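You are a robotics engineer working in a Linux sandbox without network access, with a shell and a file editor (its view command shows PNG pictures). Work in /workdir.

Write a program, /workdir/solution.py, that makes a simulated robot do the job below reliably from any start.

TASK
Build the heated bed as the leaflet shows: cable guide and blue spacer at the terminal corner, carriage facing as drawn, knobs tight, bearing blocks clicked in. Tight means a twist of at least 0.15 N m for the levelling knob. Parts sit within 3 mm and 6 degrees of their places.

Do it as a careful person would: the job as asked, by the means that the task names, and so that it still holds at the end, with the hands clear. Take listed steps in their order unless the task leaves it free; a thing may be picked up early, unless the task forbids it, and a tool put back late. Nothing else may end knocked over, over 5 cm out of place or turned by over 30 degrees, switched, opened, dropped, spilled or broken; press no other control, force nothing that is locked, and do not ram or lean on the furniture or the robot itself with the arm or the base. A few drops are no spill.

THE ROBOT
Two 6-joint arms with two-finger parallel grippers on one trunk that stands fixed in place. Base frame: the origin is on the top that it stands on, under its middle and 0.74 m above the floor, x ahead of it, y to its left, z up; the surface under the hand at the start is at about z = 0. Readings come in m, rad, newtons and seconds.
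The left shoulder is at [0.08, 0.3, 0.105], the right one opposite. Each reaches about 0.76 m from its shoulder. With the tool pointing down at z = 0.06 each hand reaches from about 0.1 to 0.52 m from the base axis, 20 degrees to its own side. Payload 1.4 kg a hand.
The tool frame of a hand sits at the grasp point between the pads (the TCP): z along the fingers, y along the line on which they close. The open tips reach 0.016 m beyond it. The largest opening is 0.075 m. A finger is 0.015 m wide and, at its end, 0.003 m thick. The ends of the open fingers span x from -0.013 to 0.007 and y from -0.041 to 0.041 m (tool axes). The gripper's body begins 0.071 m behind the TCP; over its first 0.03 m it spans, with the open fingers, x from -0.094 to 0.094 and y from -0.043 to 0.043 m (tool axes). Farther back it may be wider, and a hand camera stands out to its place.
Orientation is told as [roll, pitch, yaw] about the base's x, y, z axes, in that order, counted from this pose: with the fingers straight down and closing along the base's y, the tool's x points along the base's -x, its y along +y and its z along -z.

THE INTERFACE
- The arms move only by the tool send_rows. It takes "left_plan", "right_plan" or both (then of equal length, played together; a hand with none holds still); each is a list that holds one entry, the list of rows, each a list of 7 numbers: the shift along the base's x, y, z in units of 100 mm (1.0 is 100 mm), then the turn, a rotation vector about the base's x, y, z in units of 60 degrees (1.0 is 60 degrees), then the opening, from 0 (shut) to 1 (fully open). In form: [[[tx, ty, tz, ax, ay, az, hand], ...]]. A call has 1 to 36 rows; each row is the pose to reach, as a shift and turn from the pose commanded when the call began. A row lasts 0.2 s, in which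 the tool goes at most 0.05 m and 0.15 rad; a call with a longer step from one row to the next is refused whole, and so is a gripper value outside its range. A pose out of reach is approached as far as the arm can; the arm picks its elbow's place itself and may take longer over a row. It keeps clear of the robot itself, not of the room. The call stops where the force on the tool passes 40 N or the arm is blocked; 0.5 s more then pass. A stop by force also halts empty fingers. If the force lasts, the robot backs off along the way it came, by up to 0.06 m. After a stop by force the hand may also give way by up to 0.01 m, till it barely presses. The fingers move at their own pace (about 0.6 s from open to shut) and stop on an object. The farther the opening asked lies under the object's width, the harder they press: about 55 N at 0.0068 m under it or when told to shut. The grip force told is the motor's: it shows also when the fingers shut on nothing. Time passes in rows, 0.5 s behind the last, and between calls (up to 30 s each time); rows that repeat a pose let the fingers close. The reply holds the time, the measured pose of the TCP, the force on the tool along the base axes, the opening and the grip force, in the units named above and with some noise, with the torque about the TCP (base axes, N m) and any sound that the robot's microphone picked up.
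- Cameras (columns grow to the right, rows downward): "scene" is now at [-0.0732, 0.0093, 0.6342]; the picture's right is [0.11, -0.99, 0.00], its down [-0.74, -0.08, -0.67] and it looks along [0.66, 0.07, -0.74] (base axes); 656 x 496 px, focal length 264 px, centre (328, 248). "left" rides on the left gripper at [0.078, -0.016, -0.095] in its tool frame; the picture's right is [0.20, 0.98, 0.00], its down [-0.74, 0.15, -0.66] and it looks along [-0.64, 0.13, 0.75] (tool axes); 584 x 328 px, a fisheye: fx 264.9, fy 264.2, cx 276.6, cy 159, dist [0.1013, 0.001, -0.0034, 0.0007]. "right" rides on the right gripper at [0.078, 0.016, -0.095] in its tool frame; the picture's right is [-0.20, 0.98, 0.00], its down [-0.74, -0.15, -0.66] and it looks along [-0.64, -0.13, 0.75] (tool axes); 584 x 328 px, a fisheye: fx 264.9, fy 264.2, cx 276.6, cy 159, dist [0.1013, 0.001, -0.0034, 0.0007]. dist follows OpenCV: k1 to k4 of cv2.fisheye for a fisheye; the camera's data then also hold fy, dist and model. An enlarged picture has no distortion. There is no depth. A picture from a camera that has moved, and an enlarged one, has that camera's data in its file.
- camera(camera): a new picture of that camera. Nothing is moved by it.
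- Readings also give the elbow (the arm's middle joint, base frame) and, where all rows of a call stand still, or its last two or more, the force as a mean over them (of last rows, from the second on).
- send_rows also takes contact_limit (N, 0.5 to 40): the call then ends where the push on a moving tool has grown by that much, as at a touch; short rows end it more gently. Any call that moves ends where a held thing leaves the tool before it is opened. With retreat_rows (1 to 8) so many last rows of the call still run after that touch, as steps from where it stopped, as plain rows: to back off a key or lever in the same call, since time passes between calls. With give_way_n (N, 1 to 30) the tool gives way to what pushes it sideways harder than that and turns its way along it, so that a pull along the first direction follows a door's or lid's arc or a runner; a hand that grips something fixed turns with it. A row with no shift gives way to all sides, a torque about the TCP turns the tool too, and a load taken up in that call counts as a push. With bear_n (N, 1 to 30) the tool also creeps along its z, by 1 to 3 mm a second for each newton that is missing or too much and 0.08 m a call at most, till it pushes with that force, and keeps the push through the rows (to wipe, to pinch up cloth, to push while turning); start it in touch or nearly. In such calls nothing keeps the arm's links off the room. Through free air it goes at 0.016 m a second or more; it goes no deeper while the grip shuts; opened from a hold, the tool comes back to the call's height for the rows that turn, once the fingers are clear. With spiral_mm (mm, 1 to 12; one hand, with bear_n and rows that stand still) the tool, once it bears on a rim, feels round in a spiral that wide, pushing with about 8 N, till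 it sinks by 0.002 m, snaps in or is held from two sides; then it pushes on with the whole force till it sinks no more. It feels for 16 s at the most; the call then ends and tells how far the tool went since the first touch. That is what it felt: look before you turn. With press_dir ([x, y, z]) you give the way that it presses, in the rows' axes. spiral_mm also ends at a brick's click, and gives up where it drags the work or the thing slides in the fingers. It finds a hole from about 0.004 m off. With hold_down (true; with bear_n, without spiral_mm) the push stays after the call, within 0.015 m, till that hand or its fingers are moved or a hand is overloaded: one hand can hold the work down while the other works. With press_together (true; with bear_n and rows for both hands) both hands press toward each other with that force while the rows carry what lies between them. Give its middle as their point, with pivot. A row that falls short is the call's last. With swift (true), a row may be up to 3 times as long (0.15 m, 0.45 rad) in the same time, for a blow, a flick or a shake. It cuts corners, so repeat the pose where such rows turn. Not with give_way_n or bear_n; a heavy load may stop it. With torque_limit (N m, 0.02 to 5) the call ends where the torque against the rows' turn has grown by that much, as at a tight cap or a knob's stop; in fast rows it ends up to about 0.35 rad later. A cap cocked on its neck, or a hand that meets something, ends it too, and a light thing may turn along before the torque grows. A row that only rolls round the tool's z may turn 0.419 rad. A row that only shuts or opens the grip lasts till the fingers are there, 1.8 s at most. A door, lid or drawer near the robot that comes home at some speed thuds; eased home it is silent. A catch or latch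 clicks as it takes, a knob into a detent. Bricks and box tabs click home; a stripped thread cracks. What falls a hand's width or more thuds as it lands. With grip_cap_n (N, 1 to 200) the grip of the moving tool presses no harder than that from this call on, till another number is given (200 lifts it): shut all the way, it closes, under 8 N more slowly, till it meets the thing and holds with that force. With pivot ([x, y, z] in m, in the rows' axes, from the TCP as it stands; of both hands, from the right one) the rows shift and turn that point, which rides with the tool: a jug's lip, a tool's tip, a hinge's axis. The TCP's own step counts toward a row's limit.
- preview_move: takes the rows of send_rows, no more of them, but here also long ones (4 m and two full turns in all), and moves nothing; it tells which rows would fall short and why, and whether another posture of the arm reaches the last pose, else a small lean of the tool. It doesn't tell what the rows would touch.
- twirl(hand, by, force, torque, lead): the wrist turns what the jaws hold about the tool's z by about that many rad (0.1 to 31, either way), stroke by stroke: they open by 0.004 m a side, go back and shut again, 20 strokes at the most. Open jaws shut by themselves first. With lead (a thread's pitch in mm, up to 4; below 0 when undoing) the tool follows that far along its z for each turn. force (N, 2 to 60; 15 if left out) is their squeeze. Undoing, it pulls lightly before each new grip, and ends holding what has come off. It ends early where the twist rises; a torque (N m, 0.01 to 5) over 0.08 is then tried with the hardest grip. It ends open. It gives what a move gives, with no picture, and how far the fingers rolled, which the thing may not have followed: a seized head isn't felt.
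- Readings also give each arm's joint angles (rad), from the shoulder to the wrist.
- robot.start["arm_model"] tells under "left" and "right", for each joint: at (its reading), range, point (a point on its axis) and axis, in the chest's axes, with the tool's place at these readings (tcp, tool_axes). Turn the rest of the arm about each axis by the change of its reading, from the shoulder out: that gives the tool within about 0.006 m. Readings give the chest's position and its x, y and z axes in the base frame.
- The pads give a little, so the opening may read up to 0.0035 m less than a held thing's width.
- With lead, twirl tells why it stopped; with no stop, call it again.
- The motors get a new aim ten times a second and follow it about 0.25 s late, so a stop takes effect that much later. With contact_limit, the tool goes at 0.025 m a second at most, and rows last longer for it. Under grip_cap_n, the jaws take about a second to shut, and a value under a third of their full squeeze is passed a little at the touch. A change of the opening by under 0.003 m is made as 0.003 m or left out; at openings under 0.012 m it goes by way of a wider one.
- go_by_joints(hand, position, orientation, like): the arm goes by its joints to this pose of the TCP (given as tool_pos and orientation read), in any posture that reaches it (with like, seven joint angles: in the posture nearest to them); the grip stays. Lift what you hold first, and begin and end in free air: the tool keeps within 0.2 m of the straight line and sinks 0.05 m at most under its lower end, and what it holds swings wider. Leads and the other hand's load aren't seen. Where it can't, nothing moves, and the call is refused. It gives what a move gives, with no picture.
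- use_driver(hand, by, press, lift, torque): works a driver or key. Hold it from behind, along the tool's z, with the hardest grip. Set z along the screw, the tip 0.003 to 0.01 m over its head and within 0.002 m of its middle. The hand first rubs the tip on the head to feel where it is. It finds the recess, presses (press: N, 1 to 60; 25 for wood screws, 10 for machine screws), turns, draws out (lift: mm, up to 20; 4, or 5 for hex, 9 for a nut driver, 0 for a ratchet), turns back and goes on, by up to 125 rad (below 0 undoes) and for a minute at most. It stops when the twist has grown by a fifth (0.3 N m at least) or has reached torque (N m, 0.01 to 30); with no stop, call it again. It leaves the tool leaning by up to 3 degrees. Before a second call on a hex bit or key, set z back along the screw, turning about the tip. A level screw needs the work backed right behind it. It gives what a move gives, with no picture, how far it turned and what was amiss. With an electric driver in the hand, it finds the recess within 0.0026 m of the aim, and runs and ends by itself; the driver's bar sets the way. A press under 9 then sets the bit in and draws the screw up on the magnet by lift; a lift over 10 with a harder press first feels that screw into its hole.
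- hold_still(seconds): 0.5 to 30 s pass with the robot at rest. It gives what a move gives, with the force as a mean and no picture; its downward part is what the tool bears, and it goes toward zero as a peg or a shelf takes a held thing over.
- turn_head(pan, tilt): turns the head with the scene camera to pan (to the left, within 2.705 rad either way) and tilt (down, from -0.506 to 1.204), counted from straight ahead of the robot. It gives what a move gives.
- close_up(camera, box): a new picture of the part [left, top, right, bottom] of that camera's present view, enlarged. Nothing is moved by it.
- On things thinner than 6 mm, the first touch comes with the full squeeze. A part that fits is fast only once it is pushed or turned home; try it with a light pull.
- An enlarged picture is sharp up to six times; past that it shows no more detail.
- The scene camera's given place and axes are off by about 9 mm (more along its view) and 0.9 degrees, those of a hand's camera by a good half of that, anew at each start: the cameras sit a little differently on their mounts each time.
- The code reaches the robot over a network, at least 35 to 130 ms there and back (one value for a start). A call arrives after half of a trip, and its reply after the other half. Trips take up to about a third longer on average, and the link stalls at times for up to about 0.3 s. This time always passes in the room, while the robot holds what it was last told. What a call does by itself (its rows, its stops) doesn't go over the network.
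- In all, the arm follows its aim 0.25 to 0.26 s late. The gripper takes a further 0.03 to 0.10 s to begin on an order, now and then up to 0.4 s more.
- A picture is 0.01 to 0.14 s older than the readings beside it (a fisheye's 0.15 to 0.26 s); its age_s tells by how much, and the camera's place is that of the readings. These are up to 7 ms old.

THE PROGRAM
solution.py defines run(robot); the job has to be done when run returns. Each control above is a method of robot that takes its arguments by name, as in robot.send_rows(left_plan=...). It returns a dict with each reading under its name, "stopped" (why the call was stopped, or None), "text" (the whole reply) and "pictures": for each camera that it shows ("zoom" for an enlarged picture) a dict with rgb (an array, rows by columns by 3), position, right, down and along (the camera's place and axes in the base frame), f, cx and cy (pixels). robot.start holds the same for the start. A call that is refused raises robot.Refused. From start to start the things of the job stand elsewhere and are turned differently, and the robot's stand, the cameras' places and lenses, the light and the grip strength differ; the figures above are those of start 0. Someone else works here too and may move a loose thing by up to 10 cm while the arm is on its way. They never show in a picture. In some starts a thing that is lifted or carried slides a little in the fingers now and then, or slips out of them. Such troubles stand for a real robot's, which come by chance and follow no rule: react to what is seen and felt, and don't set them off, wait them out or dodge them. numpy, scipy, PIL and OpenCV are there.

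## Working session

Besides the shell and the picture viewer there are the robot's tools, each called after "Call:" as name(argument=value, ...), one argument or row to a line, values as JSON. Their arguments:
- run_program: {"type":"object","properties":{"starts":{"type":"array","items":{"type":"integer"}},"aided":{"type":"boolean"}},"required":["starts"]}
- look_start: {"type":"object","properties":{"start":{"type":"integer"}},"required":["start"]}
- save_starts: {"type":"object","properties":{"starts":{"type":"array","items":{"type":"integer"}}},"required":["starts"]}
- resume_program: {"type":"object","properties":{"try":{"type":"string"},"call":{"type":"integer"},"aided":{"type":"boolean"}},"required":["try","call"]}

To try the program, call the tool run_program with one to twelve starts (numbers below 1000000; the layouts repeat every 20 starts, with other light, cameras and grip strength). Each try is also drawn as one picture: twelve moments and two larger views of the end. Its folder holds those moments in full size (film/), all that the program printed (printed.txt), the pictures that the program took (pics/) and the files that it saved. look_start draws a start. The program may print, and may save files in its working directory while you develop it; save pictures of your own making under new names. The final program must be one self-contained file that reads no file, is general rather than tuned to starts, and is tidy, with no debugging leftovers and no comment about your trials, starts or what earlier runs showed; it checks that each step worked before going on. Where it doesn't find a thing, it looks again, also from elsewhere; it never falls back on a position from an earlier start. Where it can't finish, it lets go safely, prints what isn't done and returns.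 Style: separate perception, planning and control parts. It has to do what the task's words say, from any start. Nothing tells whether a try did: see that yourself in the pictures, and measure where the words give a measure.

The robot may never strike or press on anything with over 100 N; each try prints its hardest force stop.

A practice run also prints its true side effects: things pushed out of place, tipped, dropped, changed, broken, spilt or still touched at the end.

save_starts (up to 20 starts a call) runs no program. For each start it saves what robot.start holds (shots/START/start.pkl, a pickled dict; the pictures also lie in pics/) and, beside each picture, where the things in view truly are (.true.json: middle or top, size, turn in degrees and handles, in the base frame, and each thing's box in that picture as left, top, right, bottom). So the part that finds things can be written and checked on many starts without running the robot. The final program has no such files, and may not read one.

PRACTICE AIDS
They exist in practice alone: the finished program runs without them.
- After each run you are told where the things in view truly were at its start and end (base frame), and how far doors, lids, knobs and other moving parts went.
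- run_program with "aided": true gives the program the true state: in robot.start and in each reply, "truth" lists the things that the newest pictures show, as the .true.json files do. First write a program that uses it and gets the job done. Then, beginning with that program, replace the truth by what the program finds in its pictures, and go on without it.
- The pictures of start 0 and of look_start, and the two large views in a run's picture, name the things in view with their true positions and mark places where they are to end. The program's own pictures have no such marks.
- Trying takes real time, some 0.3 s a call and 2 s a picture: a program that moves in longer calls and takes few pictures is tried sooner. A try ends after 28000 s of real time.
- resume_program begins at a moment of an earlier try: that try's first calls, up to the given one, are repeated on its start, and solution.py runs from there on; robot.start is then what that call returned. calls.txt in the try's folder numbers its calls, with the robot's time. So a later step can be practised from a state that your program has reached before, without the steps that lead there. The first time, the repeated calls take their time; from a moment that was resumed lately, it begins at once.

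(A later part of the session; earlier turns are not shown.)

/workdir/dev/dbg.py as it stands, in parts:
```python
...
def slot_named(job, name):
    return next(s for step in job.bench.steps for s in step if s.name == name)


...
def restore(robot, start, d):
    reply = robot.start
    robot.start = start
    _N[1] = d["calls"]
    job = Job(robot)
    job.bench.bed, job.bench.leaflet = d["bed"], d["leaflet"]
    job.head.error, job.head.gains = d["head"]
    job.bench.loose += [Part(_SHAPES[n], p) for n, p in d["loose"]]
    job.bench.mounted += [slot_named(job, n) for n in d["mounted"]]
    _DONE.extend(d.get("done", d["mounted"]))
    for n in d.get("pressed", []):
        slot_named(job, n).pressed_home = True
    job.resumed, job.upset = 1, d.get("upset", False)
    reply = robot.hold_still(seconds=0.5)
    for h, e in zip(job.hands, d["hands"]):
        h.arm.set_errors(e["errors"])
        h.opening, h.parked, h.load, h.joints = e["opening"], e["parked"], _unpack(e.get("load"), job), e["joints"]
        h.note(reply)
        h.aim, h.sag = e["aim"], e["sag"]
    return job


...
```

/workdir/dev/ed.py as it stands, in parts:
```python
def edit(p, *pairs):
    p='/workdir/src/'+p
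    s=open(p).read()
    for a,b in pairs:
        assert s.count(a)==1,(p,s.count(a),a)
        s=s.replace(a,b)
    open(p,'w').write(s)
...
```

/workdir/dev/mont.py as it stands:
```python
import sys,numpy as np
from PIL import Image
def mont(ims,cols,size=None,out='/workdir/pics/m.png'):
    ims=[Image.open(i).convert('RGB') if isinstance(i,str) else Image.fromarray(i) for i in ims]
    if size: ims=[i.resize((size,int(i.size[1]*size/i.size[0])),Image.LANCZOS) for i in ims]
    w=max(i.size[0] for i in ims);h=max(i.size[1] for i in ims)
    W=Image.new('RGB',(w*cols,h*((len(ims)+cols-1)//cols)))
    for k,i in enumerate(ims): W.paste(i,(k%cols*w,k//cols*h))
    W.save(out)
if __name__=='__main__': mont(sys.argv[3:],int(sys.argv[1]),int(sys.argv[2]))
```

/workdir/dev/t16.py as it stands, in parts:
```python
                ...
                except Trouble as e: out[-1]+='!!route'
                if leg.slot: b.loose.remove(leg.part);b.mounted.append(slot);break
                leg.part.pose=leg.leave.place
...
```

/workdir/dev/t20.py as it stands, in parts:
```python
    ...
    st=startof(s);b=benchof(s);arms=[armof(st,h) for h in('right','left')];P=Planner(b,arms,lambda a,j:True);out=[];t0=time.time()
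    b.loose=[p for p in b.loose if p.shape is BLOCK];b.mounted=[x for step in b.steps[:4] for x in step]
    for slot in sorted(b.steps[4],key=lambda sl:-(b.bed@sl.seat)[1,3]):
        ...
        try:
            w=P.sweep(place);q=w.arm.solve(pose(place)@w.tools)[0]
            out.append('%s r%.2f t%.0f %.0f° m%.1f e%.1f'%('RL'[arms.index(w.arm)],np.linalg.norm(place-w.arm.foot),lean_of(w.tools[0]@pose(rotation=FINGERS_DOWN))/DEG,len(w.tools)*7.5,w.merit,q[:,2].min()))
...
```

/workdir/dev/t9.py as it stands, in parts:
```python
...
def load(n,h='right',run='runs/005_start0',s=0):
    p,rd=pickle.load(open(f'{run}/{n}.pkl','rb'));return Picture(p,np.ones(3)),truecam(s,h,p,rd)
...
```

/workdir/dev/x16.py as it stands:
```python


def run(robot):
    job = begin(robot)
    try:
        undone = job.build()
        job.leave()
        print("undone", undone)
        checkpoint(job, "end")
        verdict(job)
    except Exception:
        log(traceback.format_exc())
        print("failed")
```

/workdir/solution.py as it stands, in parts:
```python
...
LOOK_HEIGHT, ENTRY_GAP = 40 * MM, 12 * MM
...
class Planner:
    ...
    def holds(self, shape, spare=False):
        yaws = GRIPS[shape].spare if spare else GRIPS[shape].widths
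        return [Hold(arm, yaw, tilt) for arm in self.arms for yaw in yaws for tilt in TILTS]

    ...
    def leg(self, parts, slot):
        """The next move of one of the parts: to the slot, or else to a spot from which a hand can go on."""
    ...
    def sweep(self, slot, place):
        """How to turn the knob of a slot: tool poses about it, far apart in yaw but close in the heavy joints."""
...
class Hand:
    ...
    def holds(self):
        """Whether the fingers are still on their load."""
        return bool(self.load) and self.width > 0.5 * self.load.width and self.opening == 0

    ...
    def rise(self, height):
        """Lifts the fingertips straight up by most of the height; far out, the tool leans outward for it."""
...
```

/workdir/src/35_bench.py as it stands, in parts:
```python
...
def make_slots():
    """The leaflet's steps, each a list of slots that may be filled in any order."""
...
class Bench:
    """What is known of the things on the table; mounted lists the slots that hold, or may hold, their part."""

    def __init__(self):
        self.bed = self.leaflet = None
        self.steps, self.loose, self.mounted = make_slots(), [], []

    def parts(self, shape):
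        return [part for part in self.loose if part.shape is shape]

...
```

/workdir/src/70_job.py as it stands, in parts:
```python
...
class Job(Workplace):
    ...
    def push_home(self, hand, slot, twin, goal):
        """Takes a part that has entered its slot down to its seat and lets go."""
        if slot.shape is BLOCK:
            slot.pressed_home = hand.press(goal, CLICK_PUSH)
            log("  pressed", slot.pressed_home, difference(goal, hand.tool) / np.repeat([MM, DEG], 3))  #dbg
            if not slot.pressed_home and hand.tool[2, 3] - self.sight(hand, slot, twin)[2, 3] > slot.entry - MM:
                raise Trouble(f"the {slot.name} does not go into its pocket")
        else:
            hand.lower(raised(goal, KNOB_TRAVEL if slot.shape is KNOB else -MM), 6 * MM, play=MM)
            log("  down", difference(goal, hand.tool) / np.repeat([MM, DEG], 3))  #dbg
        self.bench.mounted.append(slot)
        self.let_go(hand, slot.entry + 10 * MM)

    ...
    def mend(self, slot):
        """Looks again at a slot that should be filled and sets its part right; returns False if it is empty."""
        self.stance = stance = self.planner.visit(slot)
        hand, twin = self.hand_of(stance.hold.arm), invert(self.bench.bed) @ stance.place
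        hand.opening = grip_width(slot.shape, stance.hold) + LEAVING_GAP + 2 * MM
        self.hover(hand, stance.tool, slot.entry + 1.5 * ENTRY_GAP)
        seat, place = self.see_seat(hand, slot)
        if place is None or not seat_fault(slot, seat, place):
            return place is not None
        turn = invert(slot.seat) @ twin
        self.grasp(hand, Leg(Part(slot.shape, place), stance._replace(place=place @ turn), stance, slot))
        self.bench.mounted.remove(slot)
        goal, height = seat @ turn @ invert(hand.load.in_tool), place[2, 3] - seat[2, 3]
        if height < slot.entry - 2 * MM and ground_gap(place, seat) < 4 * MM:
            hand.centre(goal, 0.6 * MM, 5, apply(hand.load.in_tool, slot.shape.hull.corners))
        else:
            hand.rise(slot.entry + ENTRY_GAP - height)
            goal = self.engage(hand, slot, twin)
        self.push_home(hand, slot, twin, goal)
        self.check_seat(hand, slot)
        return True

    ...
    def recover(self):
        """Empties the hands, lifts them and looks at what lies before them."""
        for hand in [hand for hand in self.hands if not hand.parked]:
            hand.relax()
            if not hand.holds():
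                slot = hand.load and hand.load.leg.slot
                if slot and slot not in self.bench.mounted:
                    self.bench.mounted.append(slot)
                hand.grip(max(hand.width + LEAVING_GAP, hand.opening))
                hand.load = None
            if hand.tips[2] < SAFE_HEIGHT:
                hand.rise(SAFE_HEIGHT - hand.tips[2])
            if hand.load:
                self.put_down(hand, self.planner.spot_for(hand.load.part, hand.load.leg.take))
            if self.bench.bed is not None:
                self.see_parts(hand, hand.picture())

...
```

```bash
cd /workdir/dev && python3 - <<'EOF'
from ed import *
edit('35_bench.py',('make_slots(), [], []','make_slots(), [], set()'),('mounted lists the slots that hold','mounted has the slots that hold'))
edit('70_job.py',
('''        self.bench.mounted.append(slot)
        self.let_go''','''        self.bench.mounted.add(slot)
        self.let_go'''),
('''        self.bench.mounted.remove(slot)
        goal, height =''','''        goal, height ='''),
('''            hand.rise(slot.entry + ENTRY_GAP - height)
''','''            self.bench.mounted.remove(slot)
            hand.rise(slot.entry + ENTRY_GAP - height)
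'''),
('''            if not hand.holds():
                slot = hand.load and hand.load.leg.slot
                if slot and slot not in self.bench.mounted:
                    self.bench.mounted.append(slot)
''','''            slot = hand.load and hand.load.leg.slot
            if slot in self.bench.mounted or not hand.holds():
                if slot:
                    self.bench.mounted.add(slot)
'''))
s=open('/workdir/dev/dbg.py').read()
s=s.replace('job.bench.mounted += [slot_named(job, n) for n in d["mounted"]]','job.bench.mounted |= {slot_named(job, n) for n in d["mounted"]}')
open('/workdir/dev/dbg.py','w').write(s)
for f in('t16.py','t20.py'):
    s=open(f).read().replace('b.mounted.append','b.mounted.add').replace('b.mounted=[x for step in b.steps[:4] for x in step]','b.mounted={x for step in b.steps[:4] for x in step}').replace('P.sweep(place)','P.sweep(slot,place)').replace('w.arm','w.hold.arm');open(f,'w').write(s)
EOF
cat > lint.py <<'EOF'
import ast,sys,builtins,symtable,re,collections
src=open('/workdir/solution.py').read();top=symtable.symtable(src,'s','exec')
G={s.get_name() for s in top.get_symbols() if s.is_assigned() or s.is_imported() or s.is_namespace()}|set(dir(builtins))
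def walk(t):
    for s in t.get_symbols():
        if s.is_global() and s.is_referenced() and s.get_name() not in G: print('undefined',s.get_name(),'in',t.get_name())
        if t.get_type()=='function' and s.is_local() and not s.is_referenced() and not s.get_name().startswith(('_','.')) and s.get_name()!='self' and not any(s.get_name() in c.get_identifiers() for c in t.get_children()): print('unused',s.get_name(),'in',t.get_name())
    for c in t.get_children(): walk(c)
walk(top)
words=collections.Counter(re.findall(r'\w+',src))
tree=ast.parse(src)
defs={n.name for n in ast.walk(tree) if isinstance(n,(ast.FunctionDef,ast.ClassDef))}|(G-set(dir(builtins)))|{n.attr for n in ast.walk(tree) if isinstance(n,ast.Attribute) and isinstance(n.ctx,ast.Store)}
print('used once:',[d for d in defs if words[d]==1])
attrs={n.attr for n in ast.walk(tree) if isinstance(n,ast.Attribute) and isinstance(n.value,(ast.Name,ast.Attribute)) and (getattr(n.value,'id',None) or n.value.attr) in('self','hand','bench','planner','arm','head','slot','job')}
print('unknown attrs:',attrs-defs)
print('long lines:',[k+1 for k,l in enumerate(src.splitlines()) if len(l)>120])
EOF
cd .. && python3 dev/build.py final && python3 dev/lint.py; python3 dev/build.py dev/x16.py
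```

```text
2176 lines
unused bevel in box
unused middle in box
unused half in box
unused at in cylinder
unused angles in cylinder
unused z0 in prism
unused z1 in prism
unused transform in placed
unused eye in silhouette
unused step in silhouette
unused bodies in silhouette
unused lobe in make_knob
unused width in fingers
unused outline in fit_pose
unused blockers in fit_pose
unused y in carriage_plan
unused leeway in find_flat
unused yaw in find_flat
unused reaches in find_flat
unused shape in parts
unused bed in mounted_solids
unused without in mounted_solids
unused ends in __init__
unused length in slanted
unused width in slanted
unused place in twins
unused yaws in holds
unused places in takes
unused room in takes
unused room in mountings
unused holds in ways_to_take
unused arm in relay
unused room in sweep
unused body in lofted
unused height in lofted
unused radius in lofted
unused out in lofted
unused radius in ways
unused height in rise
unused axis in rise
unused tips in rise
unused swing in posture
unused height in posture
unused yaw in posture
unused tilt in posture
unused obstacles in posture
unused turns in see_seat
unused place in see_knob
used once: ['lean_of', 'BLACK', 'skeleton', 'TABLE', 'PALE']
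unknown attrs: {'SPREADS'}
long lines: [1299, 1535]
2371 lines
```

Call:
run_program(
  starts=[121,122,123,124,125,127,128,129,130,131,134,139],
  aided=true,
)

```text
start 121: the program ran to its end; ended at 1270 s after 1101 calls; force stops 0; side effects: none; picture: runs/043_start121/film.png
truly, at the start (base frame, m): heated bed middle [0.351, 0.042, 0.017], turned -91.0 degrees; cable guide middle [0.174, -0.06, 0.009], turned 131.0 degrees; short spacer middle [0.171, -0.299, 0.007], turned 139.0 degrees; tall spacer middle [0.239, -0.185, 0.009], turned 155.0 degrees; tall spacer middle [0.283, -0.135, 0.009], turned 61.0 degrees; tall spacer middle [0.287, -0.188, 0.009], turned -64.0 degrees; bed carriage middle [0.304, 0.348, 0.014], turned 169.0 degrees; levelling knob middle [0.341, -0.371, 0.007], turned -175.0 degrees; levelling knob middle [0.454, -0.109, 0.007], turned 75.0 degrees; levelling knob middle [0.339, -0.168, 0.007], turned 5.0 degrees; levelling knob middle [0.529, -0.302, 0.007], turned -161.0 degrees; bearing block middle [0.535, -0.092, 0.013], turned -96.0 degrees; bearing block middle [0.446, -0.276, 0.013], turned -70.0 degrees; bearing block middle [0.541, -0.213, 0.013], turned 153.0 degrees; leaflet middle [0.671, 0.056, 0.133], turned -89.0 degrees
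truly, at the end (base frame, m): heated bed middle [0.352, 0.044, 0.017], turned -93.0 degrees; bed carriage middle [0.352, 0.044, 0.036], turned -93.0 degrees; levelling knob middle [0.262, -0.037, 0.032], turned -167.0 degrees; levelling knob middle [0.441, 0.124, 0.032], turned 155.0 degrees; levelling knob middle [0.272, 0.133, 0.032], turned 44.0 degrees; levelling knob middle [0.432, -0.046, 0.032], turned 132.0 degrees; bearing block middle [0.378, 0.079, 0.039], turned -93.0 degrees; bearing block middle [0.35, 0.008, 0.039], turned -93.0 degrees; bearing block middle [0.33, 0.081, 0.039], turned -93.0 degrees; filament guide middle [0.285, -0.852, 0.045], turned -90.0 degrees; spool roller middle [0.285, -0.904, 0.02], turned 0.0 degrees
trouble: the cable guide is not where it was
trouble: the bearing block is not where it was
undone []

start 122: the program ran to its end; ended at 324 s after 302 calls; force stops 0; side effects: none; picture: runs/043_start122/film.png
truly, at the start (base frame, m): heated bed middle [0.296, 0.192, 0.017], turned -99.0 degrees; cable guide middle [0.162, -0.014, 0.009], turned 137.0 degrees; short spacer middle [0.116, -0.11, 0.007], turned -58.0 degrees; tall spacer middle [0.205, -0.108, 0.009], turned 39.0 degrees; tall spacer middle [0.224, -0.069, 0.009], turned 105.0 degrees; tall spacer middle [0.17, -0.067, 0.009], turned 162.0 degrees; bed carriage middle [0.261, 0.529, 0.014], turned 138.0 degrees; levelling knob middle [0.296, -0.262, 0.007], turned -8.0 degrees; levelling knob middle [0.275, 0.02, 0.007], turned -179.0 degrees; levelling knob middle [0.376, -0.134, 0.007], turned -96.0 degrees; levelling knob middle [0.347, -0.072, 0.007], turned -102.0 degrees; bearing block middle [0.368, 0.01, 0.013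], turned 39.0 degrees; bearing block middle [0.546, -0.092, 0.013], turned -94.0 degrees; bearing block middle [0.474, -0.121, 0.013], turned 95.0 degrees; leaflet middle [0.578, 0.179, 0.133], turned -86.0 degrees
truly, at the end (base frame, m): heated bed middle [0.296, 0.192, 0.017], turned -99.0 degrees; cable guide middle [0.169, -0.006, 0.009], turned 180.0 degrees; short spacer middle [0.116, -0.11, 0.007], turned -58.0 degrees; tall spacer middle [0.205, -0.108, 0.009], turned 39.0 degrees; tall spacer middle [0.224, -0.069, 0.009], turned 105.0 degrees; tall spacer middle [0.17, -0.067, 0.009], turned 162.0 degrees; bed carriage middle [0.261, 0.529, 0.014], turned 138.0 degrees; levelling knob middle [0.296, -0.262, 0.007], turned -8.0 degrees; levelling knob middle [0.275, 0.02, 0.007], turned -179.0 degrees; levelling knob middle [0.376, -0.134, 0.007], turned -96.0 degrees; levelling knob middle [0.347, -0.072, 0.007], turned -102.0 degrees; bearing block middle [0.368, 0.01, 0.013], turned 39.0 degrees; bearing block middle [0.546, -0.092, 0.013], turned -94.0 degrees; bearing block middle [0.474, -0.121, 0.013], turned 95.0 degrees; filament guide middle [0.235, -0.752, 0.045], turned -90.0 degrees; spool roller middle [0.235, -0.804, 0.02], turned 0.0 degrees
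trouble: the cable guide is not where it was
trouble: the cable guide is not where it was
trouble: the cable guide is not where it was
trouble: the cable guide is not where it was
trouble: the cable guide is not where it was
trouble: the cable guide is not where it was
trouble: the cable guide is not where it was
trouble: the cable guide is not where it was
trouble: the cable guide is not where it was
trouble: the cable guide is not where it was
trouble: the cable guide is not where it was
trouble: the cable guide is not where it was
undone ['cable guide', 'blue spacer', 'orange spacer 1', 'orange spacer 2', 'orange spacer 3', 'carriage', 'knob 1', 'knob 2', 'knob 3', 'knob 4', 'bearing block 1', 'bearing block 2', 'bearing block 3']

start 123: the program ran to its end; ended at 130 s after 126 calls; force stops 0; side effects: none; picture: runs/043_start123/film.png
truly, at the start (base frame, m): heated bed middle [0.28, 0.037, 0.017], turned -107.0 degrees; cable guide middle [0.238, -0.213, 0.009], turned 117.0 degrees; short spacer middle [0.243, -0.335, 0.007], turned -148.0 degrees; tall spacer middle [0.151, -0.205, 0.009], turned 132.0 degrees; tall spacer middle [0.333, -0.155, 0.009], turned -63.0 degrees; tall spacer middle [0.144, -0.162, 0.009], turned 30.0 degrees; bed carriage middle [0.267, 0.334, 0.014], turned 72.0 degrees; levelling knob middle [0.251, -0.452, 0.007], turned -79.0 degrees; levelling knob middle [0.326, -0.235, 0.007], turned 4.0 degrees; levelling knob middle [0.39, -0.24, 0.007], turned 38.0 degrees; levelling knob middle [0.312, -0.326, 0.007], turned -102.0 degrees; bearing block middle [0.462, -0.207, 0.013], turned -112.0 degrees; bearing block middle [0.486, -0.319, 0.013], turned -14.0 degrees; bearing block middle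 [0.555, -0.288, 0.013], turned 76.0 degrees; leaflet middle [0.591, 0.066, 0.133], turned -89.0 degrees
truly, at the end (base frame, m): heated bed middle [0.28, 0.037, 0.017], turned -107.0 degrees; cable guide middle [0.397, 0.091, 0.022], turned -102.0 degrees; short spacer middle [0.243, -0.335, 0.007], turned -148.0 degrees; tall spacer middle [0.151, -0.205, 0.009], turned 132.0 degrees; tall spacer middle [0.333, -0.155, 0.009], turned -63.0 degrees; tall spacer middle [0.144, -0.162, 0.009], turned 30.0 degrees; bed carriage middle [0.267, 0.334, 0.014], turned 72.0 degrees; levelling knob middle [0.251, -0.452, 0.007], turned -79.0 degrees; levelling knob middle [0.326, -0.235, 0.007], turned 4.0 degrees; levelling knob middle [0.39, -0.24, 0.007], turned 38.0 degrees; levelling knob middle [0.312, -0.326, 0.007], turned -102.0 degrees; bearing block middle [0.462, -0.207, 0.013], turned -112.0 degrees; bearing block middle [0.486, -0.319, 0.013], turned -14.0 degrees; bearing block middle [0.555, -0.288, 0.013], turned 76.0 degrees; filament guide middle [0.235, -0.902, 0.045], turned -90.0 degrees
trouble: the cable guide is not seen in its place
trouble: no hand reaches the place of the cable guide
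trouble: no hand reaches the place of the cable guide
trouble: no hand reaches the place of the cable guide
trouble: no hand reaches the place of the cable guide
trouble: no hand reaches the place of the cable guide
trouble: no hand reaches the place of the cable guide
trouble: no hand reaches the place of the cable guide
trouble: no hand reaches the place of the cable guide
trouble: no hand reaches the place of the cable guide
trouble: no hand reaches the place of the cable guide
trouble: no hand reaches the place of the cable guide
undone ['cable guide', 'blue spacer', 'orange spacer 1', 'orange spacer 2', 'orange spacer 3', 'carriage', 'knob 1', 'knob 2', 'knob 3', 'knob 4', 'bearing block 1', 'bearing block 2', 'bearing block 3']

start 124: the program ran to its end; ended at 1244 s after 1141 calls; force stops 0; side effects: none; picture: runs/043_start124/film.png
truly, at the start (base frame, m): heated bed middle [0.287, -0.074, 0.017], turned 76.0 degrees; cable guide middle [0.275, -0.271, 0.009], turned -108.0 degrees; short spacer middle [0.326, -0.543, 0.007], turned 58.0 degrees; tall spacer middle [0.247, -0.385, 0.009], turned 117.0 degrees; tall spacer middle [0.344, -0.308, 0.009], turned -70.0 degrees; tall spacer middle [0.365, -0.346, 0.009], turned -19.0 degrees; bed carriage middle [0.375, 0.284, 0.014], turned 47.0 degrees; levelling knob middle [0.312, -0.431, 0.007], turned 25.0 degrees; levelling knob middle [0.462, -0.251, 0.007], turned -115.0 degrees; levelling knob middle [0.427, -0.322, 0.007], turned 115.0 degrees; bearing block middle [0.475, -0.166, 0.013], turned 54.0 degrees; bearing block middle [0.537, -0.237, 0.013], turned -77.0 degrees; bearing block middle [0.494, -0.346, 0.013], turned -99.0 degrees; leaflet middle [0.654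, 0.013, 0.133], turned -86.0 degrees
truly, at the end (base frame, m): heated bed middle [0.283, -0.076, 0.017], turned 71.0 degrees; cable guide middle [0.166, -0.125, 0.012], turned 70.0 degrees; tall spacer middle [0.335, -0.185, 0.013], turned 143.0 degrees; bed carriage middle [0.283, -0.076, 0.036], turned 71.0 degrees; levelling knob middle [0.175, -0.127, 0.032], turned 16.0 degrees; levelling knob middle [0.231, 0.033, 0.032], turned -57.0 degrees; levelling knob middle [0.392, -0.024, 0.032], turned 108.0 degrees; levelling knob middle [0.335, -0.184, 0.032], turned -8.0 degrees; bearing block middle [0.295, -0.042, 0.039], turned 70.0 degrees; bearing block middle [0.293, -0.118, 0.039], turned -109.0 degrees; bearing block middle [0.248, -0.102, 0.039], turned -109.0 degrees
trouble: the orange spacer is not where it was
undone []

start 125: the program ran to its end; ended at 1315 s after 1252 calls; force stops 0; side effects: none; picture: runs/043_start125/film.png
truly, at the start (base frame, m): heated bed middle [0.315, 0.146, 0.017], turned -17.0 degrees; cable guide middle [0.24, -0.089, 0.009], turned -10.0 degrees; short spacer middle [0.17, -0.185, 0.007], turned -30.0 degrees; tall spacer middle [0.224, -0.017, 0.009], turned -47.0 degrees; tall spacer middle [0.353, -0.018, 0.009], turned 55.0 degrees; tall spacer middle [0.335, -0.12, 0.009], turned 3.0 degrees; bed carriage middle [0.227, 0.484, 0.014], turned -99.0 degrees; levelling knob middle [0.366, -0.255, 0.007], turned 138.0 degrees; levelling knob middle [0.45, -0.056, 0.007], turned 132.0 degrees; levelling knob middle [0.418, -0.125, 0.007], turned -91.0 degrees; levelling knob middle [0.297, -0.178, 0.007], turned -117.0 degrees; bearing block middle [0.537, -0.07, 0.013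], turned 84.0 degrees; bearing block middle [0.529, -0.188, 0.013], turned -159.0 degrees; bearing block middle [0.512, -0.135, 0.013], turned 137.0 degrees; leaflet middle [0.63, 0.197, 0.133], turned -81.0 degrees
truly, at the end (base frame, m): heated bed middle [0.32, 0.143, 0.017], turned -17.0 degrees; tall spacer middle [0.214, 0.088, 0.013], turned -36.0 degrees; tall spacer middle [0.427, 0.199, 0.013], turned 83.0 degrees; bed carriage middle [0.319, 0.144, 0.036], turned -17.0 degrees; levelling knob middle [0.376, 0.037, 0.032], turned -178.0 degrees; levelling knob middle [0.264, 0.25, 0.032], turned 50.0 degrees; levelling knob middle [0.213, 0.087, 0.032], turned -115.0 degrees; levelling knob middle [0.426, 0.199, 0.032], turned -79.0 degrees; bearing block middle [0.354, 0.133, 0.039], turned 163.0 degrees; bearing block middle [0.278, 0.131, 0.039], turned 163.0 degrees; bearing block middle [0.292, 0.177, 0.039], turned 162.0 degrees; spool roller middle [0.285, -0.804, 0.02], turned 0.0 degrees; roller rest middle [0.285, -0.81, 0.011], turned -90.0 degrees; spool roller middle [0.285, -0.859, 0.02], turned 0.0 degrees; sample spool middle [0.44, -0.81, 0.075], turned -90.0 degrees
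trouble: the cable guide does not go on
trouble: the bearing block is not where it was
undone []

start 127: the program ran to its end; ended at 1527 s after 1477 calls; force stops 0; side effects: none; picture: runs/043_start127/film.png
truly, at the start (base frame, m): heated bed middle [0.296, 0.052, 0.017], turned -88.0 degrees; cable guide middle [0.276, -0.111, 0.009], turned 55.0 degrees; tall spacer middle [0.247, -0.196, 0.009], turned -38.0 degrees; tall spacer middle [0.29, -0.176, 0.009], turned -109.0 degrees; tall spacer middle [0.166, -0.202, 0.009], turned -53.0 degrees; bed carriage middle [0.416, 0.381, 0.014], turned 128.0 degrees; levelling knob middle [0.235, -0.402, 0.007], turned 72.0 degrees; levelling knob middle [0.472, -0.077, 0.007], turned 36.0 degrees; levelling knob middle [0.45, -0.235, 0.007], turned 43.0 degrees; levelling knob middle [0.364, -0.279, 0.007], turned -25.0 degrees; bearing block middle [0.473, -0.158, 0.013], turned -30.0 degrees; bearing block middle [0.456, -0.301, 0.013], turned 76.0 degrees; bearing block middle [0.608, -0.283, 0.013], turned -4.0 degrees; leaflet middle [0.628, 0.014, 0.133], turned -88.0 degrees
truly, at the end (base frame, m): heated bed middle [0.29, 0.049, 0.017], turned -90.0 degrees; cable guide middle [0.383, 0.134, 0.012], turned -90.0 degrees; short spacer middle [0.375, 0.134, 0.015], turned -153.0 degrees; bed carriage middle [0.29, 0.049, 0.036], turned -90.0 degrees; levelling knob middle [0.205, -0.036, 0.032], turned 118.0 degrees; levelling knob middle [0.375, 0.134, 0.032], turned 79.0 degrees; levelling knob middle [0.375, -0.036, 0.032], turned -43.0 degrees; levelling knob middle [0.205, 0.134, 0.032], turned 48.0 degrees; bearing block middle [0.314, 0.085, 0.039], turned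 89.0 degrees; bearing block middle [0.266, 0.085, 0.039], turned 90.0 degrees; bearing block middle [0.29, 0.013, 0.039], turned 91.0 degrees; filament guide middle [0.285, -0.852, 0.045], turned -90.0 degrees; spool roller middle [0.285, -0.904, 0.02], turned 0.0 degrees
trouble: the knob 1 does not go on
undone []

start 128: the program ran to its end; ended at 1288 s after 1159 calls; force stops 0; side effects: none; picture: runs/043_start128/film.png
truly, at the start (base frame, m): heated bed middle [0.301, 0.032, 0.017], turned -101.0 degrees; cable guide middle [0.054, -0.106, 0.009], turned 101.0 degrees; short spacer middle [0.074, -0.433, 0.007], turned -4.0 degrees; tall spacer middle [0.138, -0.188, 0.009], turned -53.0 degrees; tall spacer middle [0.295, -0.125, 0.009], turned -28.0 degrees; tall spacer middle [0.283, -0.199, 0.009], turned -19.0 degrees; bed carriage middle [0.247, 0.317, 0.014], turned 25.0 degrees; levelling knob middle [0.329, -0.463, 0.007], turned 11.0 degrees; levelling knob middle [0.402, -0.177, 0.007], turned -22.0 degrees; levelling knob middle [0.214, -0.161, 0.007], turned 108.0 degrees; levelling knob middle [0.451, -0.344, 0.007], turned -72.0 degrees; bearing block middle [0.524, -0.184, 0.013], turned 41.0 degrees; bearing block middle [0.516, -0.291, 0.013], turned 172.0 degrees; bearing block middle [0.288, -0.323, 0.013], turned -67.0 degrees; leaflet middle [0.59, 0.094, 0.133], turned -80.0 degrees
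truly, at the end (base frame, m): heated bed middle [0.302, 0.033, 0.017], turned -104.0 degrees; cable guide middle [0.413, 0.094, 0.012], turned -104.0 degrees; bed carriage middle [0.301, 0.033, 0.036], turned -104.0 degrees; levelling knob middle [0.364, -0.07, 0.032], turned 94.0 degrees; levelling knob middle [0.404, 0.096, 0.032], turned -37.0 degrees; levelling knob middle [0.239, 0.135, 0.032], turned 100.0 degrees; levelling knob middle [0.199, -0.03, 0.032], turned -54.0 degrees; bearing block middle [0.293, -0.002, 0.039], turned 77.0 degrees; bearing block middle [0.333, 0.062, 0.039], turned -103.0 degrees; bearing block middle [0.287, 0.073, 0.039], turned 76.0 degrees; filament guide middle [0.235, -0.902, 0.045], turned -90.0 degrees
trouble: the cable guide is not where it was
trouble: the cable guide is not where it was
trouble: the cable guide is not where it was
trouble: the cable guide is not where it was
trouble: the cable guide is not where it was
trouble: the cable guide is not where it was
trouble: the cable guide is not where it was
undone []

start 129: the program ran to its end; ended at 1541 s after 1385 calls; force stops 0; side effects: none; picture: runs/043_start129/film.png
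truly, at the start (base frame, m): heated bed middle [0.386, 0.05, 0.017], turned -80.0 degrees; cable guide middle [0.354, -0.176, 0.009], turned -21.0 degrees; short spacer middle [0.254, -0.258, 0.007], turned -115.0 degrees; tall spacer middle [0.184, -0.229, 0.009], turned -9.0 degrees; tall spacer middle [0.441, -0.118, 0.009], turned 100.0 degrees; tall spacer middle [0.329, -0.284, 0.009], turned 69.0 degrees; bed carriage middle [0.333, 0.353, 0.014], turned -91.0 degrees; levelling knob middle [0.318, -0.39, 0.007], turned -171.0 degrees; levelling knob middle [0.425, -0.171, 0.007], turned -34.0 degrees; levelling knob middle [0.404, -0.263, 0.007], turned 50.0 degrees; levelling knob middle [0.42, -0.334, 0.007], turned -173.0 degrees; bearing block middle [0.621, -0.143, 0.013], turned -174.0 degrees; bearing block middle [0.507, -0.236, 0.013], turned 171.0 degrees; bearing block middle [0.475, -0.409, 0.013], turned -65.0 degrees; leaflet middle [0.644, 0.11, 0.133], turned -95.0 degrees
truly, at the end (base frame, m): heated bed middle [0.382, 0.055, 0.017], turned -81.0 degrees; tall spacer middle [0.481, -0.015, 0.013], turned 96.0 degrees; bed carriage middle [0.383, 0.055, 0.036], turned -81.0 degrees; levelling knob middle [0.312, -0.043, 0.032], turned -145.0 degrees; levelling knob middle [0.452, 0.152, 0.032], turned 79.0 degrees; levelling knob middle [0.285, 0.125, 0.032], turned 125.0 degrees; levelling knob middle [0.48, -0.015, 0.032], turned 178.0 degrees; bearing block middle [0.389, 0.02, 0.039], turned -81.0 degrees; bearing block middle [0.401, 0.095, 0.039], turned 99.0 degrees; bearing block middle [0.353, 0.087, 0.039], turned -80.0 degrees; filament guide middle [0.285, -0.852, 0.045], turned -90.0 degrees; spool roller middle [0.285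, -0.904, 0.02], turned 0.0 degrees; roller rest middle [0.285, -0.91, 0.011], turned -90.0 degrees
trouble: the cable guide is turned askew
trouble: the knob is not seen on its stud
undone []

start 130: the program ran to its end; ended at 1360 s after 1312 calls; force stops 0; side effects: none; picture: runs/043_start130/film.png
truly, at the start (base frame, m): heated bed middle [0.385, 0.072, 0.017], turned -80.0 degrees; cable guide middle [0.259, -0.091, 0.009], turned -74.0 degrees; short spacer middle [0.237, -0.237, 0.007], turned 178.0 degrees; tall spacer middle [0.277, -0.246, 0.009], turned -99.0 degrees; tall spacer middle [0.402, -0.087, 0.009], turned 15.0 degrees; tall spacer middle [0.349, -0.104, 0.009], turned -140.0 degrees; bed carriage middle [0.331, 0.381, 0.014], turned -64.0 degrees; levelling knob middle [0.216, -0.306, 0.007], turned -40.0 degrees; levelling knob middle [0.394, -0.168, 0.007], turned -8.0 degrees; levelling knob middle [0.465, -0.196, 0.007], turned 25.0 degrees; levelling knob middle [0.36, -0.312, 0.007], turned -48.0 degrees; bearing block middle [0.471, -0.117, 0.013], turned 93.0 degrees; bearing block middle [0.638, -0.231, 0.013], turned 103.0 degrees; bearing block middle [0.507, -0.289, 0.013], turned 175.0 degrees; leaflet middle [0.669, 0.04, 0.133], turned -90.0 degrees
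truly, at the end (base frame, m): heated bed middle [0.386, 0.071, 0.017], turned -80.0 degrees; tall spacer middle [0.484, 0.002, 0.013], turned 26.0 degrees; bed carriage middle [0.386, 0.072, 0.036], turned -81.0 degrees; levelling knob middle [0.316, -0.026, 0.032], turned -88.0 degrees; levelling knob middle [0.456, 0.169, 0.032], turned 74.0 degrees; levelling knob middle [0.288, 0.141, 0.032], turned 90.0 degrees; levelling knob middle [0.484, 0.002, 0.032], turned -86.0 degrees; bearing block middle [0.404, 0.111, 0.039], turned 100.0 degrees; bearing block middle [0.392, 0.036, 0.039], turned 100.0 degrees; bearing block middle [0.356, 0.104, 0.039], turned -81.0 degrees; filament guide middle [0.285, -0.852, 0.045], turned -90.0 degrees; spool roller middle [0.285, -0.904, 0.02], turned 0.0 degrees
trouble: the orange spacer 1 sits too high
trouble: a pose is out of the arm's reach
trouble: a pose is out of the arm's reach
undone []

start 131: the program ran to its end; ended at 1161 s after 1061 calls; force stops 0; side effects: none; picture: runs/043_start131/film.png
truly, at the start (base frame, m): heated bed middle [0.325, -0.08, 0.017], turned -89.0 degrees; cable guide middle [0.179, -0.198, 0.009], turned -160.0 degrees; short spacer middle [0.209, -0.418, 0.007], turned 0.0 degrees; tall spacer middle [0.33, -0.355, 0.009], turned -164.0 degrees; tall spacer middle [0.244, -0.233, 0.009], turned -164.0 degrees; tall spacer middle [0.181, -0.289, 0.009], turned 20.0 degrees; bed carriage middle [0.31, 0.223, 0.014], turned 30.0 degrees; levelling knob middle [0.479, -0.215, 0.007], turned -96.0 degrees; levelling knob middle [0.42, -0.253, 0.007], turned -93.0 degrees; levelling knob middle [0.345, -0.412, 0.007], turned -25.0 degrees; bearing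 block middle [0.451, -0.312, 0.013], turned -160.0 degrees; bearing block middle [0.457, -0.395, 0.013], turned -96.0 degrees; bearing block middle [0.634, -0.323, 0.013], turned 151.0 degrees; leaflet middle [0.619, -0.06, 0.133], turned -90.0 degrees
truly, at the end (base frame, m): heated bed middle [0.312, -0.066, 0.017], turned -97.0 degrees; bed carriage middle [0.313, -0.066, 0.036], turned -97.0 degrees; levelling knob middle [0.218, -0.141, 0.032], turned 140.0 degrees; levelling knob middle [0.406, 0.008, 0.032], turned -120.0 degrees; levelling knob middle [0.238, 0.028, 0.032], turned -58.0 degrees; levelling knob middle [0.387, -0.16, 0.032], turned -75.0 degrees; bearing block middle [0.293, -0.028, 0.039], turned -97.0 degrees; bearing block middle [0.341, -0.034, 0.039], turned -96.0 degrees; bearing block middle [0.308, -0.102, 0.039], turned 84.0 degrees
trouble: the cable guide is turned askew
undone []

start 134: the program ran to its end; ended at 211 s after 204 calls; force stops 0; side effects: none; picture: runs/043_start134/film.png
truly, at the start (base frame, m): heated bed middle [0.333, 0.039, 0.017], turned -16.0 degrees; cable guide middle [0.312, -0.164, 0.009], turned 113.0 degrees; short spacer middle [0.131, -0.265, 0.007], turned -172.0 degrees; tall spacer middle [0.113, -0.088, 0.009], turned -93.0 degrees; tall spacer middle [0.415, -0.15, 0.009], turned -59.0 degrees; tall spacer middle [0.219, -0.284, 0.009], turned 22.0 degrees; bed carriage middle [0.269, 0.34, 0.014], turned 23.0 degrees; levelling knob middle [0.31, -0.349, 0.007], turned -16.0 degrees; levelling knob middle [0.513, -0.049, 0.007], turned -3.0 degrees; levelling knob middle [0.375, -0.262, 0.007], turned -95.0 degrees; levelling knob middle [0.462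, -0.422, 0.007], turned 98.0 degrees; bearing block middle [0.617, -0.171, 0.013], turned -42.0 degrees; bearing block middle [0.574, -0.275, 0.013], turned 155.0 degrees; bearing block middle [0.525, -0.352, 0.013], turned -30.0 degrees; leaflet middle [0.648, 0.094, 0.133], turned -90.0 degrees
truly, at the end (base frame, m): heated bed middle [0.333, 0.039, 0.017], turned -16.0 degrees; cable guide middle [0.277, 0.152, 0.013], turned -17.0 degrees; short spacer middle [0.131, -0.265, 0.007], turned -172.0 degrees; tall spacer middle [0.113, -0.088, 0.009], turned -93.0 degrees; tall spacer middle [0.415, -0.15, 0.009], turned -59.0 degrees; tall spacer middle [0.219, -0.284, 0.009], turned 22.0 degrees; bed carriage middle [0.269, 0.34, 0.014], turned 23.0 degrees; levelling knob middle [0.31, -0.349, 0.007], turned -16.0 degrees; levelling knob middle [0.513, -0.049, 0.007], turned -3.0 degrees; levelling knob middle [0.375, -0.262, 0.007], turned -95.0 degrees; levelling knob middle [0.462, -0.422, 0.007], turned 98.0 degrees; bearing block middle [0.617, -0.171, 0.013], turned -42.0 degrees; bearing block middle [0.574, -0.275, 0.013], turned 155.0 degrees; bearing block middle [0.525, -0.352, 0.013], turned -30.0 degrees
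trouble: no hand can take a blue spacer where it lies
trouble: no hand can take a blue spacer where it lies
trouble: no hand can take a blue spacer where it lies
trouble: the blue spacer has moved
trouble: no hand can take a blue spacer where it lies
trouble: no hand can take a blue spacer where it lies
trouble: no hand can take a blue spacer where it lies
trouble: no hand can take a blue spacer where it lies
trouble: no hand can take a blue spacer where it lies
trouble: no hand can take a blue spacer where it lies
trouble: no hand can take a blue spacer where it lies
trouble: no hand can take a blue spacer where it lies
undone ['blue spacer', 'orange spacer 1', 'orange spacer 2', 'orange spacer 3', 'carriage', 'knob 1', 'knob 2', 'knob 3', 'knob 4', 'bearing block 1', 'bearing block 2', 'bearing block 3']

start 139: the program ran to its end; ended at 1221 s after 1114 calls; force stops 0; side effects: none; picture: runs/043_start139/film.png
truly, at the start (base frame, m): heated bed middle [0.289, 0.024, 0.017], turned -7.0 degrees; cable guide middle [0.072, -0.052, 0.009], turned -114.0 degrees; short spacer middle [0.193, -0.424, 0.007], turned -162.0 degrees; tall spacer middle [0.167, -0.21, 0.009], turned 164.0 degrees; tall spacer middle [0.355, -0.146, 0.009], turned -88.0 degrees; tall spacer middle [0.209, -0.131, 0.009], turned -129.0 degrees; bed carriage middle [0.349, 0.334, 0.014], turned 40.0 degrees; levelling knob middle [0.23, -0.303, 0.007], turned 176.0 degrees; levelling knob middle [0.379, -0.204, 0.007], turned -90.0 degrees; levelling knob middle [0.274, -0.157, 0.007], turned -90.0 degrees; levelling knob middle [0.473, -0.338, 0.007], turned -77.0 degrees; bearing block middle [0.468, -0.147, 0.013], turned -56.0 degrees; bearing block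 middle [0.447, -0.271, 0.013], turned -120.0 degrees; bearing block middle [0.53, -0.297, 0.013], turned -26.0 degrees; leaflet middle [0.608, -0.031, 0.133], turned -88.0 degrees
truly, at the end (base frame, m): heated bed middle [0.285, 0.021, 0.017], turned -13.0 degrees; bed carriage middle [0.285, 0.022, 0.036], turned -13.0 degrees; levelling knob middle [0.183, -0.043, 0.032], turned -109.0 degrees; levelling knob middle [0.386, 0.085, 0.032], turned -110.0 degrees; levelling knob middle [0.221, 0.123, 0.032], turned -57.0 degrees; levelling knob middle [0.349, -0.081, 0.032], turned 3.0 degrees; bearing block middle [0.32, 0.014, 0.039], turned -13.0 degrees; bearing block middle [0.255, 0.053, 0.039], turned -12.0 degrees; bearing block middle [0.244, 0.006, 0.039], turned -13.0 degrees; filament guide middle [0.235, -0.902, 0.045], turned -90.0 degrees
trouble: no clear way for the hand
trouble: the knob is not where it was
undone []
```

```bash
cd /workdir; grep -v "^   \.\|misfits\|fit heated" runs/043_start122/log.txt | cut -c1-260 | sed -n 1,45p
```

```text
bed d001 [286.4 198.2 11.4 | -98.9 0.5] 0.99
  tile d002 []
  tile d003 [('kn', '[367.0 -128.1 -0.0 | 0.0 0.0]'), ('kn', '[337.6 -65.7 -0.0 | 15.0 0.0]'), ('kn', '[265.6 26.0 0.0 | 0.0 0.0]'), ('be', '[537.7 -85.9 0.0 | 90.0 0.0]'), ('be', '[464.8 -115.0 0.0 | 90.0 0.0]'), ('be', '[358.3 16.4 0.0 | 45.0 0.0]'), ('ca', 
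  tile d004 [('kn', '[367.0 -128.1 -0.0 | 0.0 0.0]'), ('kn', '[337.7 -65.7 -0.0 | 15.0 0.0]'), ('kn', '[287.2 -256.1 -0.0 | 15.0 0.0]'), ('kn', '[265.7 26.0 -0.0 | 0.0 0.0]'), ('be', '[537.4 -85.8 0.0 | 90.0 0.0]'), ('be', '[464.5 -114.9 0.0 | 90.0 0.0]'), ('b
  tile d005 [('kn', '[334.0 -65.5 -0.0 | 0.0 0.0]'), ('kn', '[287.1 -256.2 -0.0 | 15.0 0.0]'), ('kn', '[265.7 26.0 -0.0 | 0.0 0.0]'), ('ca', '[158.8 -1.9 -0.0 | 135.0 0.0]'), ('or', '[214.8 -62.5 0.0 | 0.0 0.0]'), ('or', '[196.1 -102.5 0.0 | 0.0 0.0]'), ('or',
  tile d006 [('kn', '[287.2 -256.0 -0.0 | 15.0 0.0]')]
leaflet [472.0 188.0 0.0 | 4.0 0.0] True
CHECKPOINT prepared calls 50 time 60.60 real 130
      preview [142.3 -14.1 13.7 | 45.0 172.0] every row is in reach
leg cable guide left 90 8.00 [158.8 -1.9 -0.0 | 135.0 0.0]  [383.6 269.1 4.0 | -98.9 0.0] 0.75 0.20
  parts d021 [('kn', '[263.0 22.0 0.0 | 15.0 0.0]'), ('kn', '[288.4 -264.9 0.0 | 0.0 0.0]'), ('or', '[213.7 -65.5 0.0 | 0.0 0.0]'), ('or', '[158.9 -64.5 0.0 | 0.0 0.0]'), ('or', '[194.4 -109.6 0.0 | 0.0 0.0]')]
TROUBLE install the cable guide is not where it was 
CHECKPOINT trouble 56 calls 56 time 74.30 real 147
  parts d022 [('kn', '[264.8 23.2 0.0 | 0.0 0.0]'), ('kn', '[288.4 -266.6 0.0 | 0.0 0.0]'), ('or', '[213.7 -66.4 -0.0 | 0.0 0.0]'), ('or', '[158.4 -65.3 0.0 | 0.0 0.0]'), ('or', '[194.3 -109.8 0.0 | 0.0 0.0]'), ('bl', '[103.2 -109.2 0.0 | 0.0 0.0]')]
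  tile d023 [('kn', '[337.8 -65.6 -0.0 | 15.0 0.0]'), ('kn', '[265.7 26.1 -0.0 | 0.0 0.0]'), ('be', '[538.4 -83.9 0.0 | 90.0 0.0]'), ('be', '[358.2 16.3 0.0 | 45.0 0.0]'), ('ca', '[158.8 -2.0 0.0 | 135.0 0.0]'), ('or', '[214.8 -62.0 0.0 | 0.0 0.0]'), ('or', '[
  tile d024 []
  tile d025 [('kn', '[366.9 -128.1 -0.0 | 0.0 0.0]'), ('kn', '[337.7 -65.8 -0.0 | 15.0 0.0]'), ('kn', '[287.1 -256.3 -0.0 | 15.0 0.0]'), ('kn', '[265.9 25.9 0.0 | 0.0 0.0]'), ('be', '[537.7 -85.9 0.0 | 90.0 0.0]'), ('be', '[464.8 -115.0 0.0 | 90.0 0.0]'), ('be
  tile d026 [('kn', '[338.3 -65.8 -0.0 | 15.0 0.0]'), ('kn', '[287.2 -256.1 -0.0 | 15.0 0.0]'), ('kn', '[265.9 25.9 -0.0 | 0.0 0.0]'), ('be', '[354.5 16.1 0.0 | 60.0 0.0]'), ('ca', '[158.8 -2.0 -0.0 | 135.0 0.0]'), ('or', '[214.6 -62.5 0.0 | 0.0 0.0]'), ('or',
  tile d027 [('kn', '[287.3 -256.1 -0.0 | 0.0 0.0]')]
      preview [144.9 -11.5 14.1 | 45.0 158.0] every row is in reach
leg cable guide left 90 22.00 [158.8 -2.0 -0.0 | 135.0 0.0]  [383.6 269.1 4.0 | -98.9 0.0] 0.47 -0.14
  parts d028 [('kn', '[260.8 20.9 0.0 | 15.0 0.0]'), ('kn', '[288.0 -267.2 0.0 | 15.0 0.0]'), ('or', '[213.1 -66.0 0.0 | 0.0 0.0]'), ('or', '[158.0 -65.6 0.0 | 0.0 0.0]'), ('or', '[193.5 -111.1 -0.0 | 0.0 0.0]'), ('bl', '[101.2 -109.5 0.0 | 0.0 0.0]')]
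TROUBLE install the cable guide is not where it was 
CHECKPOINT trouble 74 calls 74 time 92.90 real 176
  parts d029 [('kn', '[260.3 19.8 0.0 | 15.0 0.0]'), ('kn', '[287.9 -272.4 0.0 | 0.0 0.0]'), ('or', '[212.7 -67.8 0.0 | 0.0 0.0]'), ('or', '[155.6 -70.4 0.0 | 0.0 0.0]'), ('or', '[192.6 -115.1 0.0 | 0.0 0.0]'), ('bl', '[100.4 -112.7 0.0 | 0.0 0.0]')]
  tile d030 []
  tile d031 []
  tile d032 [('kn', '[367.0 -128.0 -0.0 | 0.0 0.0]'), ('kn', '[337.6 -65.8 -0.0 | 15.0 0.0]'), ('kn', '[265.6 26.0 -0.0 | 0.0 0.0]'), ('be', '[537.6 -85.8 0.0 | 90.0 0.0]'), ('be', '[464.7 -115.0 0.0 | 90.0 0.0]'), ('be', '[358.3 16.5 0.0 | 45.0 0.0]'), ('ca',
  tile d033 [('kn', '[366.9 -128.1 -0.0 | 0.0 0.0]'), ('kn', '[337.7 -65.8 -0.0 | 15.0 0.0]'), ('kn', '[287.2 -256.1 -0.0 | 15.0 0.0]'), ('kn', '[265.8 26.0 -0.0 | 0.0 0.0]'), ('be', '[537.4 -85.9 0.0 | 90.0 0.0]'), ('be', '[464.5 -115.0 0.0 | 90.0 0.0]'), ('b
  tile d034 [('kn', '[334.0 -65.5 -0.0 | 0.0 0.0]'), ('kn', '[287.2 -256.1 -0.0 | 15.0 0.0]'), ('kn', '[265.7 26.0 -0.0 | 0.0 0.0]'), ('ca', '[158.8 -1.9 -0.0 | 135.0 0.0]'), ('or', '[214.7 -62.5 0.0 | 0.0 0.0]'), ('or', '[196.0 -102.5 0.0 | 0.0 0.0]'), ('or',
  tile d035 [('kn', '[287.1 -256.2 -0.0 | 15.0 0.0]')]
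      preview [142.3 -14.0 13.7 | 45.0 172.0] every row is in reach
leg cable guide left 90 8.00 [158.8 -1.9 -0.0 | 135.0 0.0]  [383.6 269.1 4.0 | -98.9 0.0] -0.25 0.20
  parts d036 [('kn', '[262.2 21.2 0.0 | 15.0 0.0]'), ('kn', '[286.9 -264.7 0.0 | 15.0 0.0]'), ('or', '[212.8 -65.6 0.0 | 0.0 0.0]'), ('or', '[157.0 -67.5 0.0 | 0.0 0.0]'), ('or', '[193.6 -109.5 0.0 | 0.0 0.0]')]
TROUBLE install the cable guide is not where it was 
CHECKPOINT trouble 94 calls 94 time 111.60 real 204
  parts d037 [('kn', '[262.9 21.1 0.0 | 15.0 0.0]'), ('kn', '[287.2 -266.6 0.0 | 0.0 0.0]'), ('or', '[212.7 -66.2 0.0 | 0.0 0.0]'), ('or', '[157.5 -65.3 0.0 | 0.0 0.0]'), ('or', '[193.4 -109.5 0.0 | 0.0 0.0]'), ('bl', '[102.3 -109.6 0.0 | 0.0 0.0]')]
bed d038 [286.5 198.2 -0.0 | -98.9 0.0] 0.99
  tile d039 []
  tile d040 [('kn', '[367.0 -128.1 -0.0 | 0.0 0.0]'), ('kn', '[337.7 -65.8 -0.0 | 15.0 0.0]'), ('kn', '[265.6 25.9 -0.0 | 0.0 0.0]'), ('be', '[537.7 -85.9 0.0 | 90.0 0.0]'), ('be', '[464.7 -115.0 0.0 | 90.0 0.0]'), ('be', '[358.3 16.4 0.0 | 45.0 0.0]'), ('ca',
  tile d041 [('kn', '[367.1 -128.0 -0.0 | 0.0 0.0]'), ('kn', '[337.6 -65.8 -0.0 | 15.0 0.0]'), ('kn', '[287.2 -256.1 -0.0 | 15.0 0.0]'), ('kn', '[265.8 26.0 -0.0 | 0.0 0.0]'), ('be', '[537.4 -85.8 0.0 | 90.0 0.0]'), ('be', '[464.5 -115.0 0.0 | 90.0 0.0]'), ('b
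  tile d042 [('kn', '[334.0 -65.5 -0.0 | 0.0 0.0]'), ('kn', '[287.2 -256.1 0.0 | 15.0 0.0]'), ('kn', '[265.7 26.0 -0.0 | 0.0 0.0]'), ('ca', '[158.8 -1.9 -0.0 | 135.0 0.0]'), ('or', '[214.7 -62.5 0.0 | 0.0 0.0]'), ('or', '[196.0 -102.5 0.0 | 0.0 0.0]'), ('or', 
  tile d043 [('kn', '[287.1 -256.2 -0.0 | 15.0 0.0]')]
      preview [144.9 -11.5 14.1 | 45.0 158.0] every row is in reach
leg cable guide left 90 22.00 [158.8 -1.9 -0.0 | 135.0 0.0]  [383.6 269.1 4.0 | -98.9 0.0] -0.53 -0.14
```

```bash
cd /workdir && python3 dev/mont.py 2 640 runs/043_start122/d021*.jpg runs/043_start122/d028*.jpg $(grep -B1 "not where" runs/043_start128/log.txt | grep -o "parts d[0-9]*" | head -3 | tail -2 | sed 's/parts \(.*\)/runs\/043_start128\/\1_parts.jpg/')
```

```text
(no output)
```

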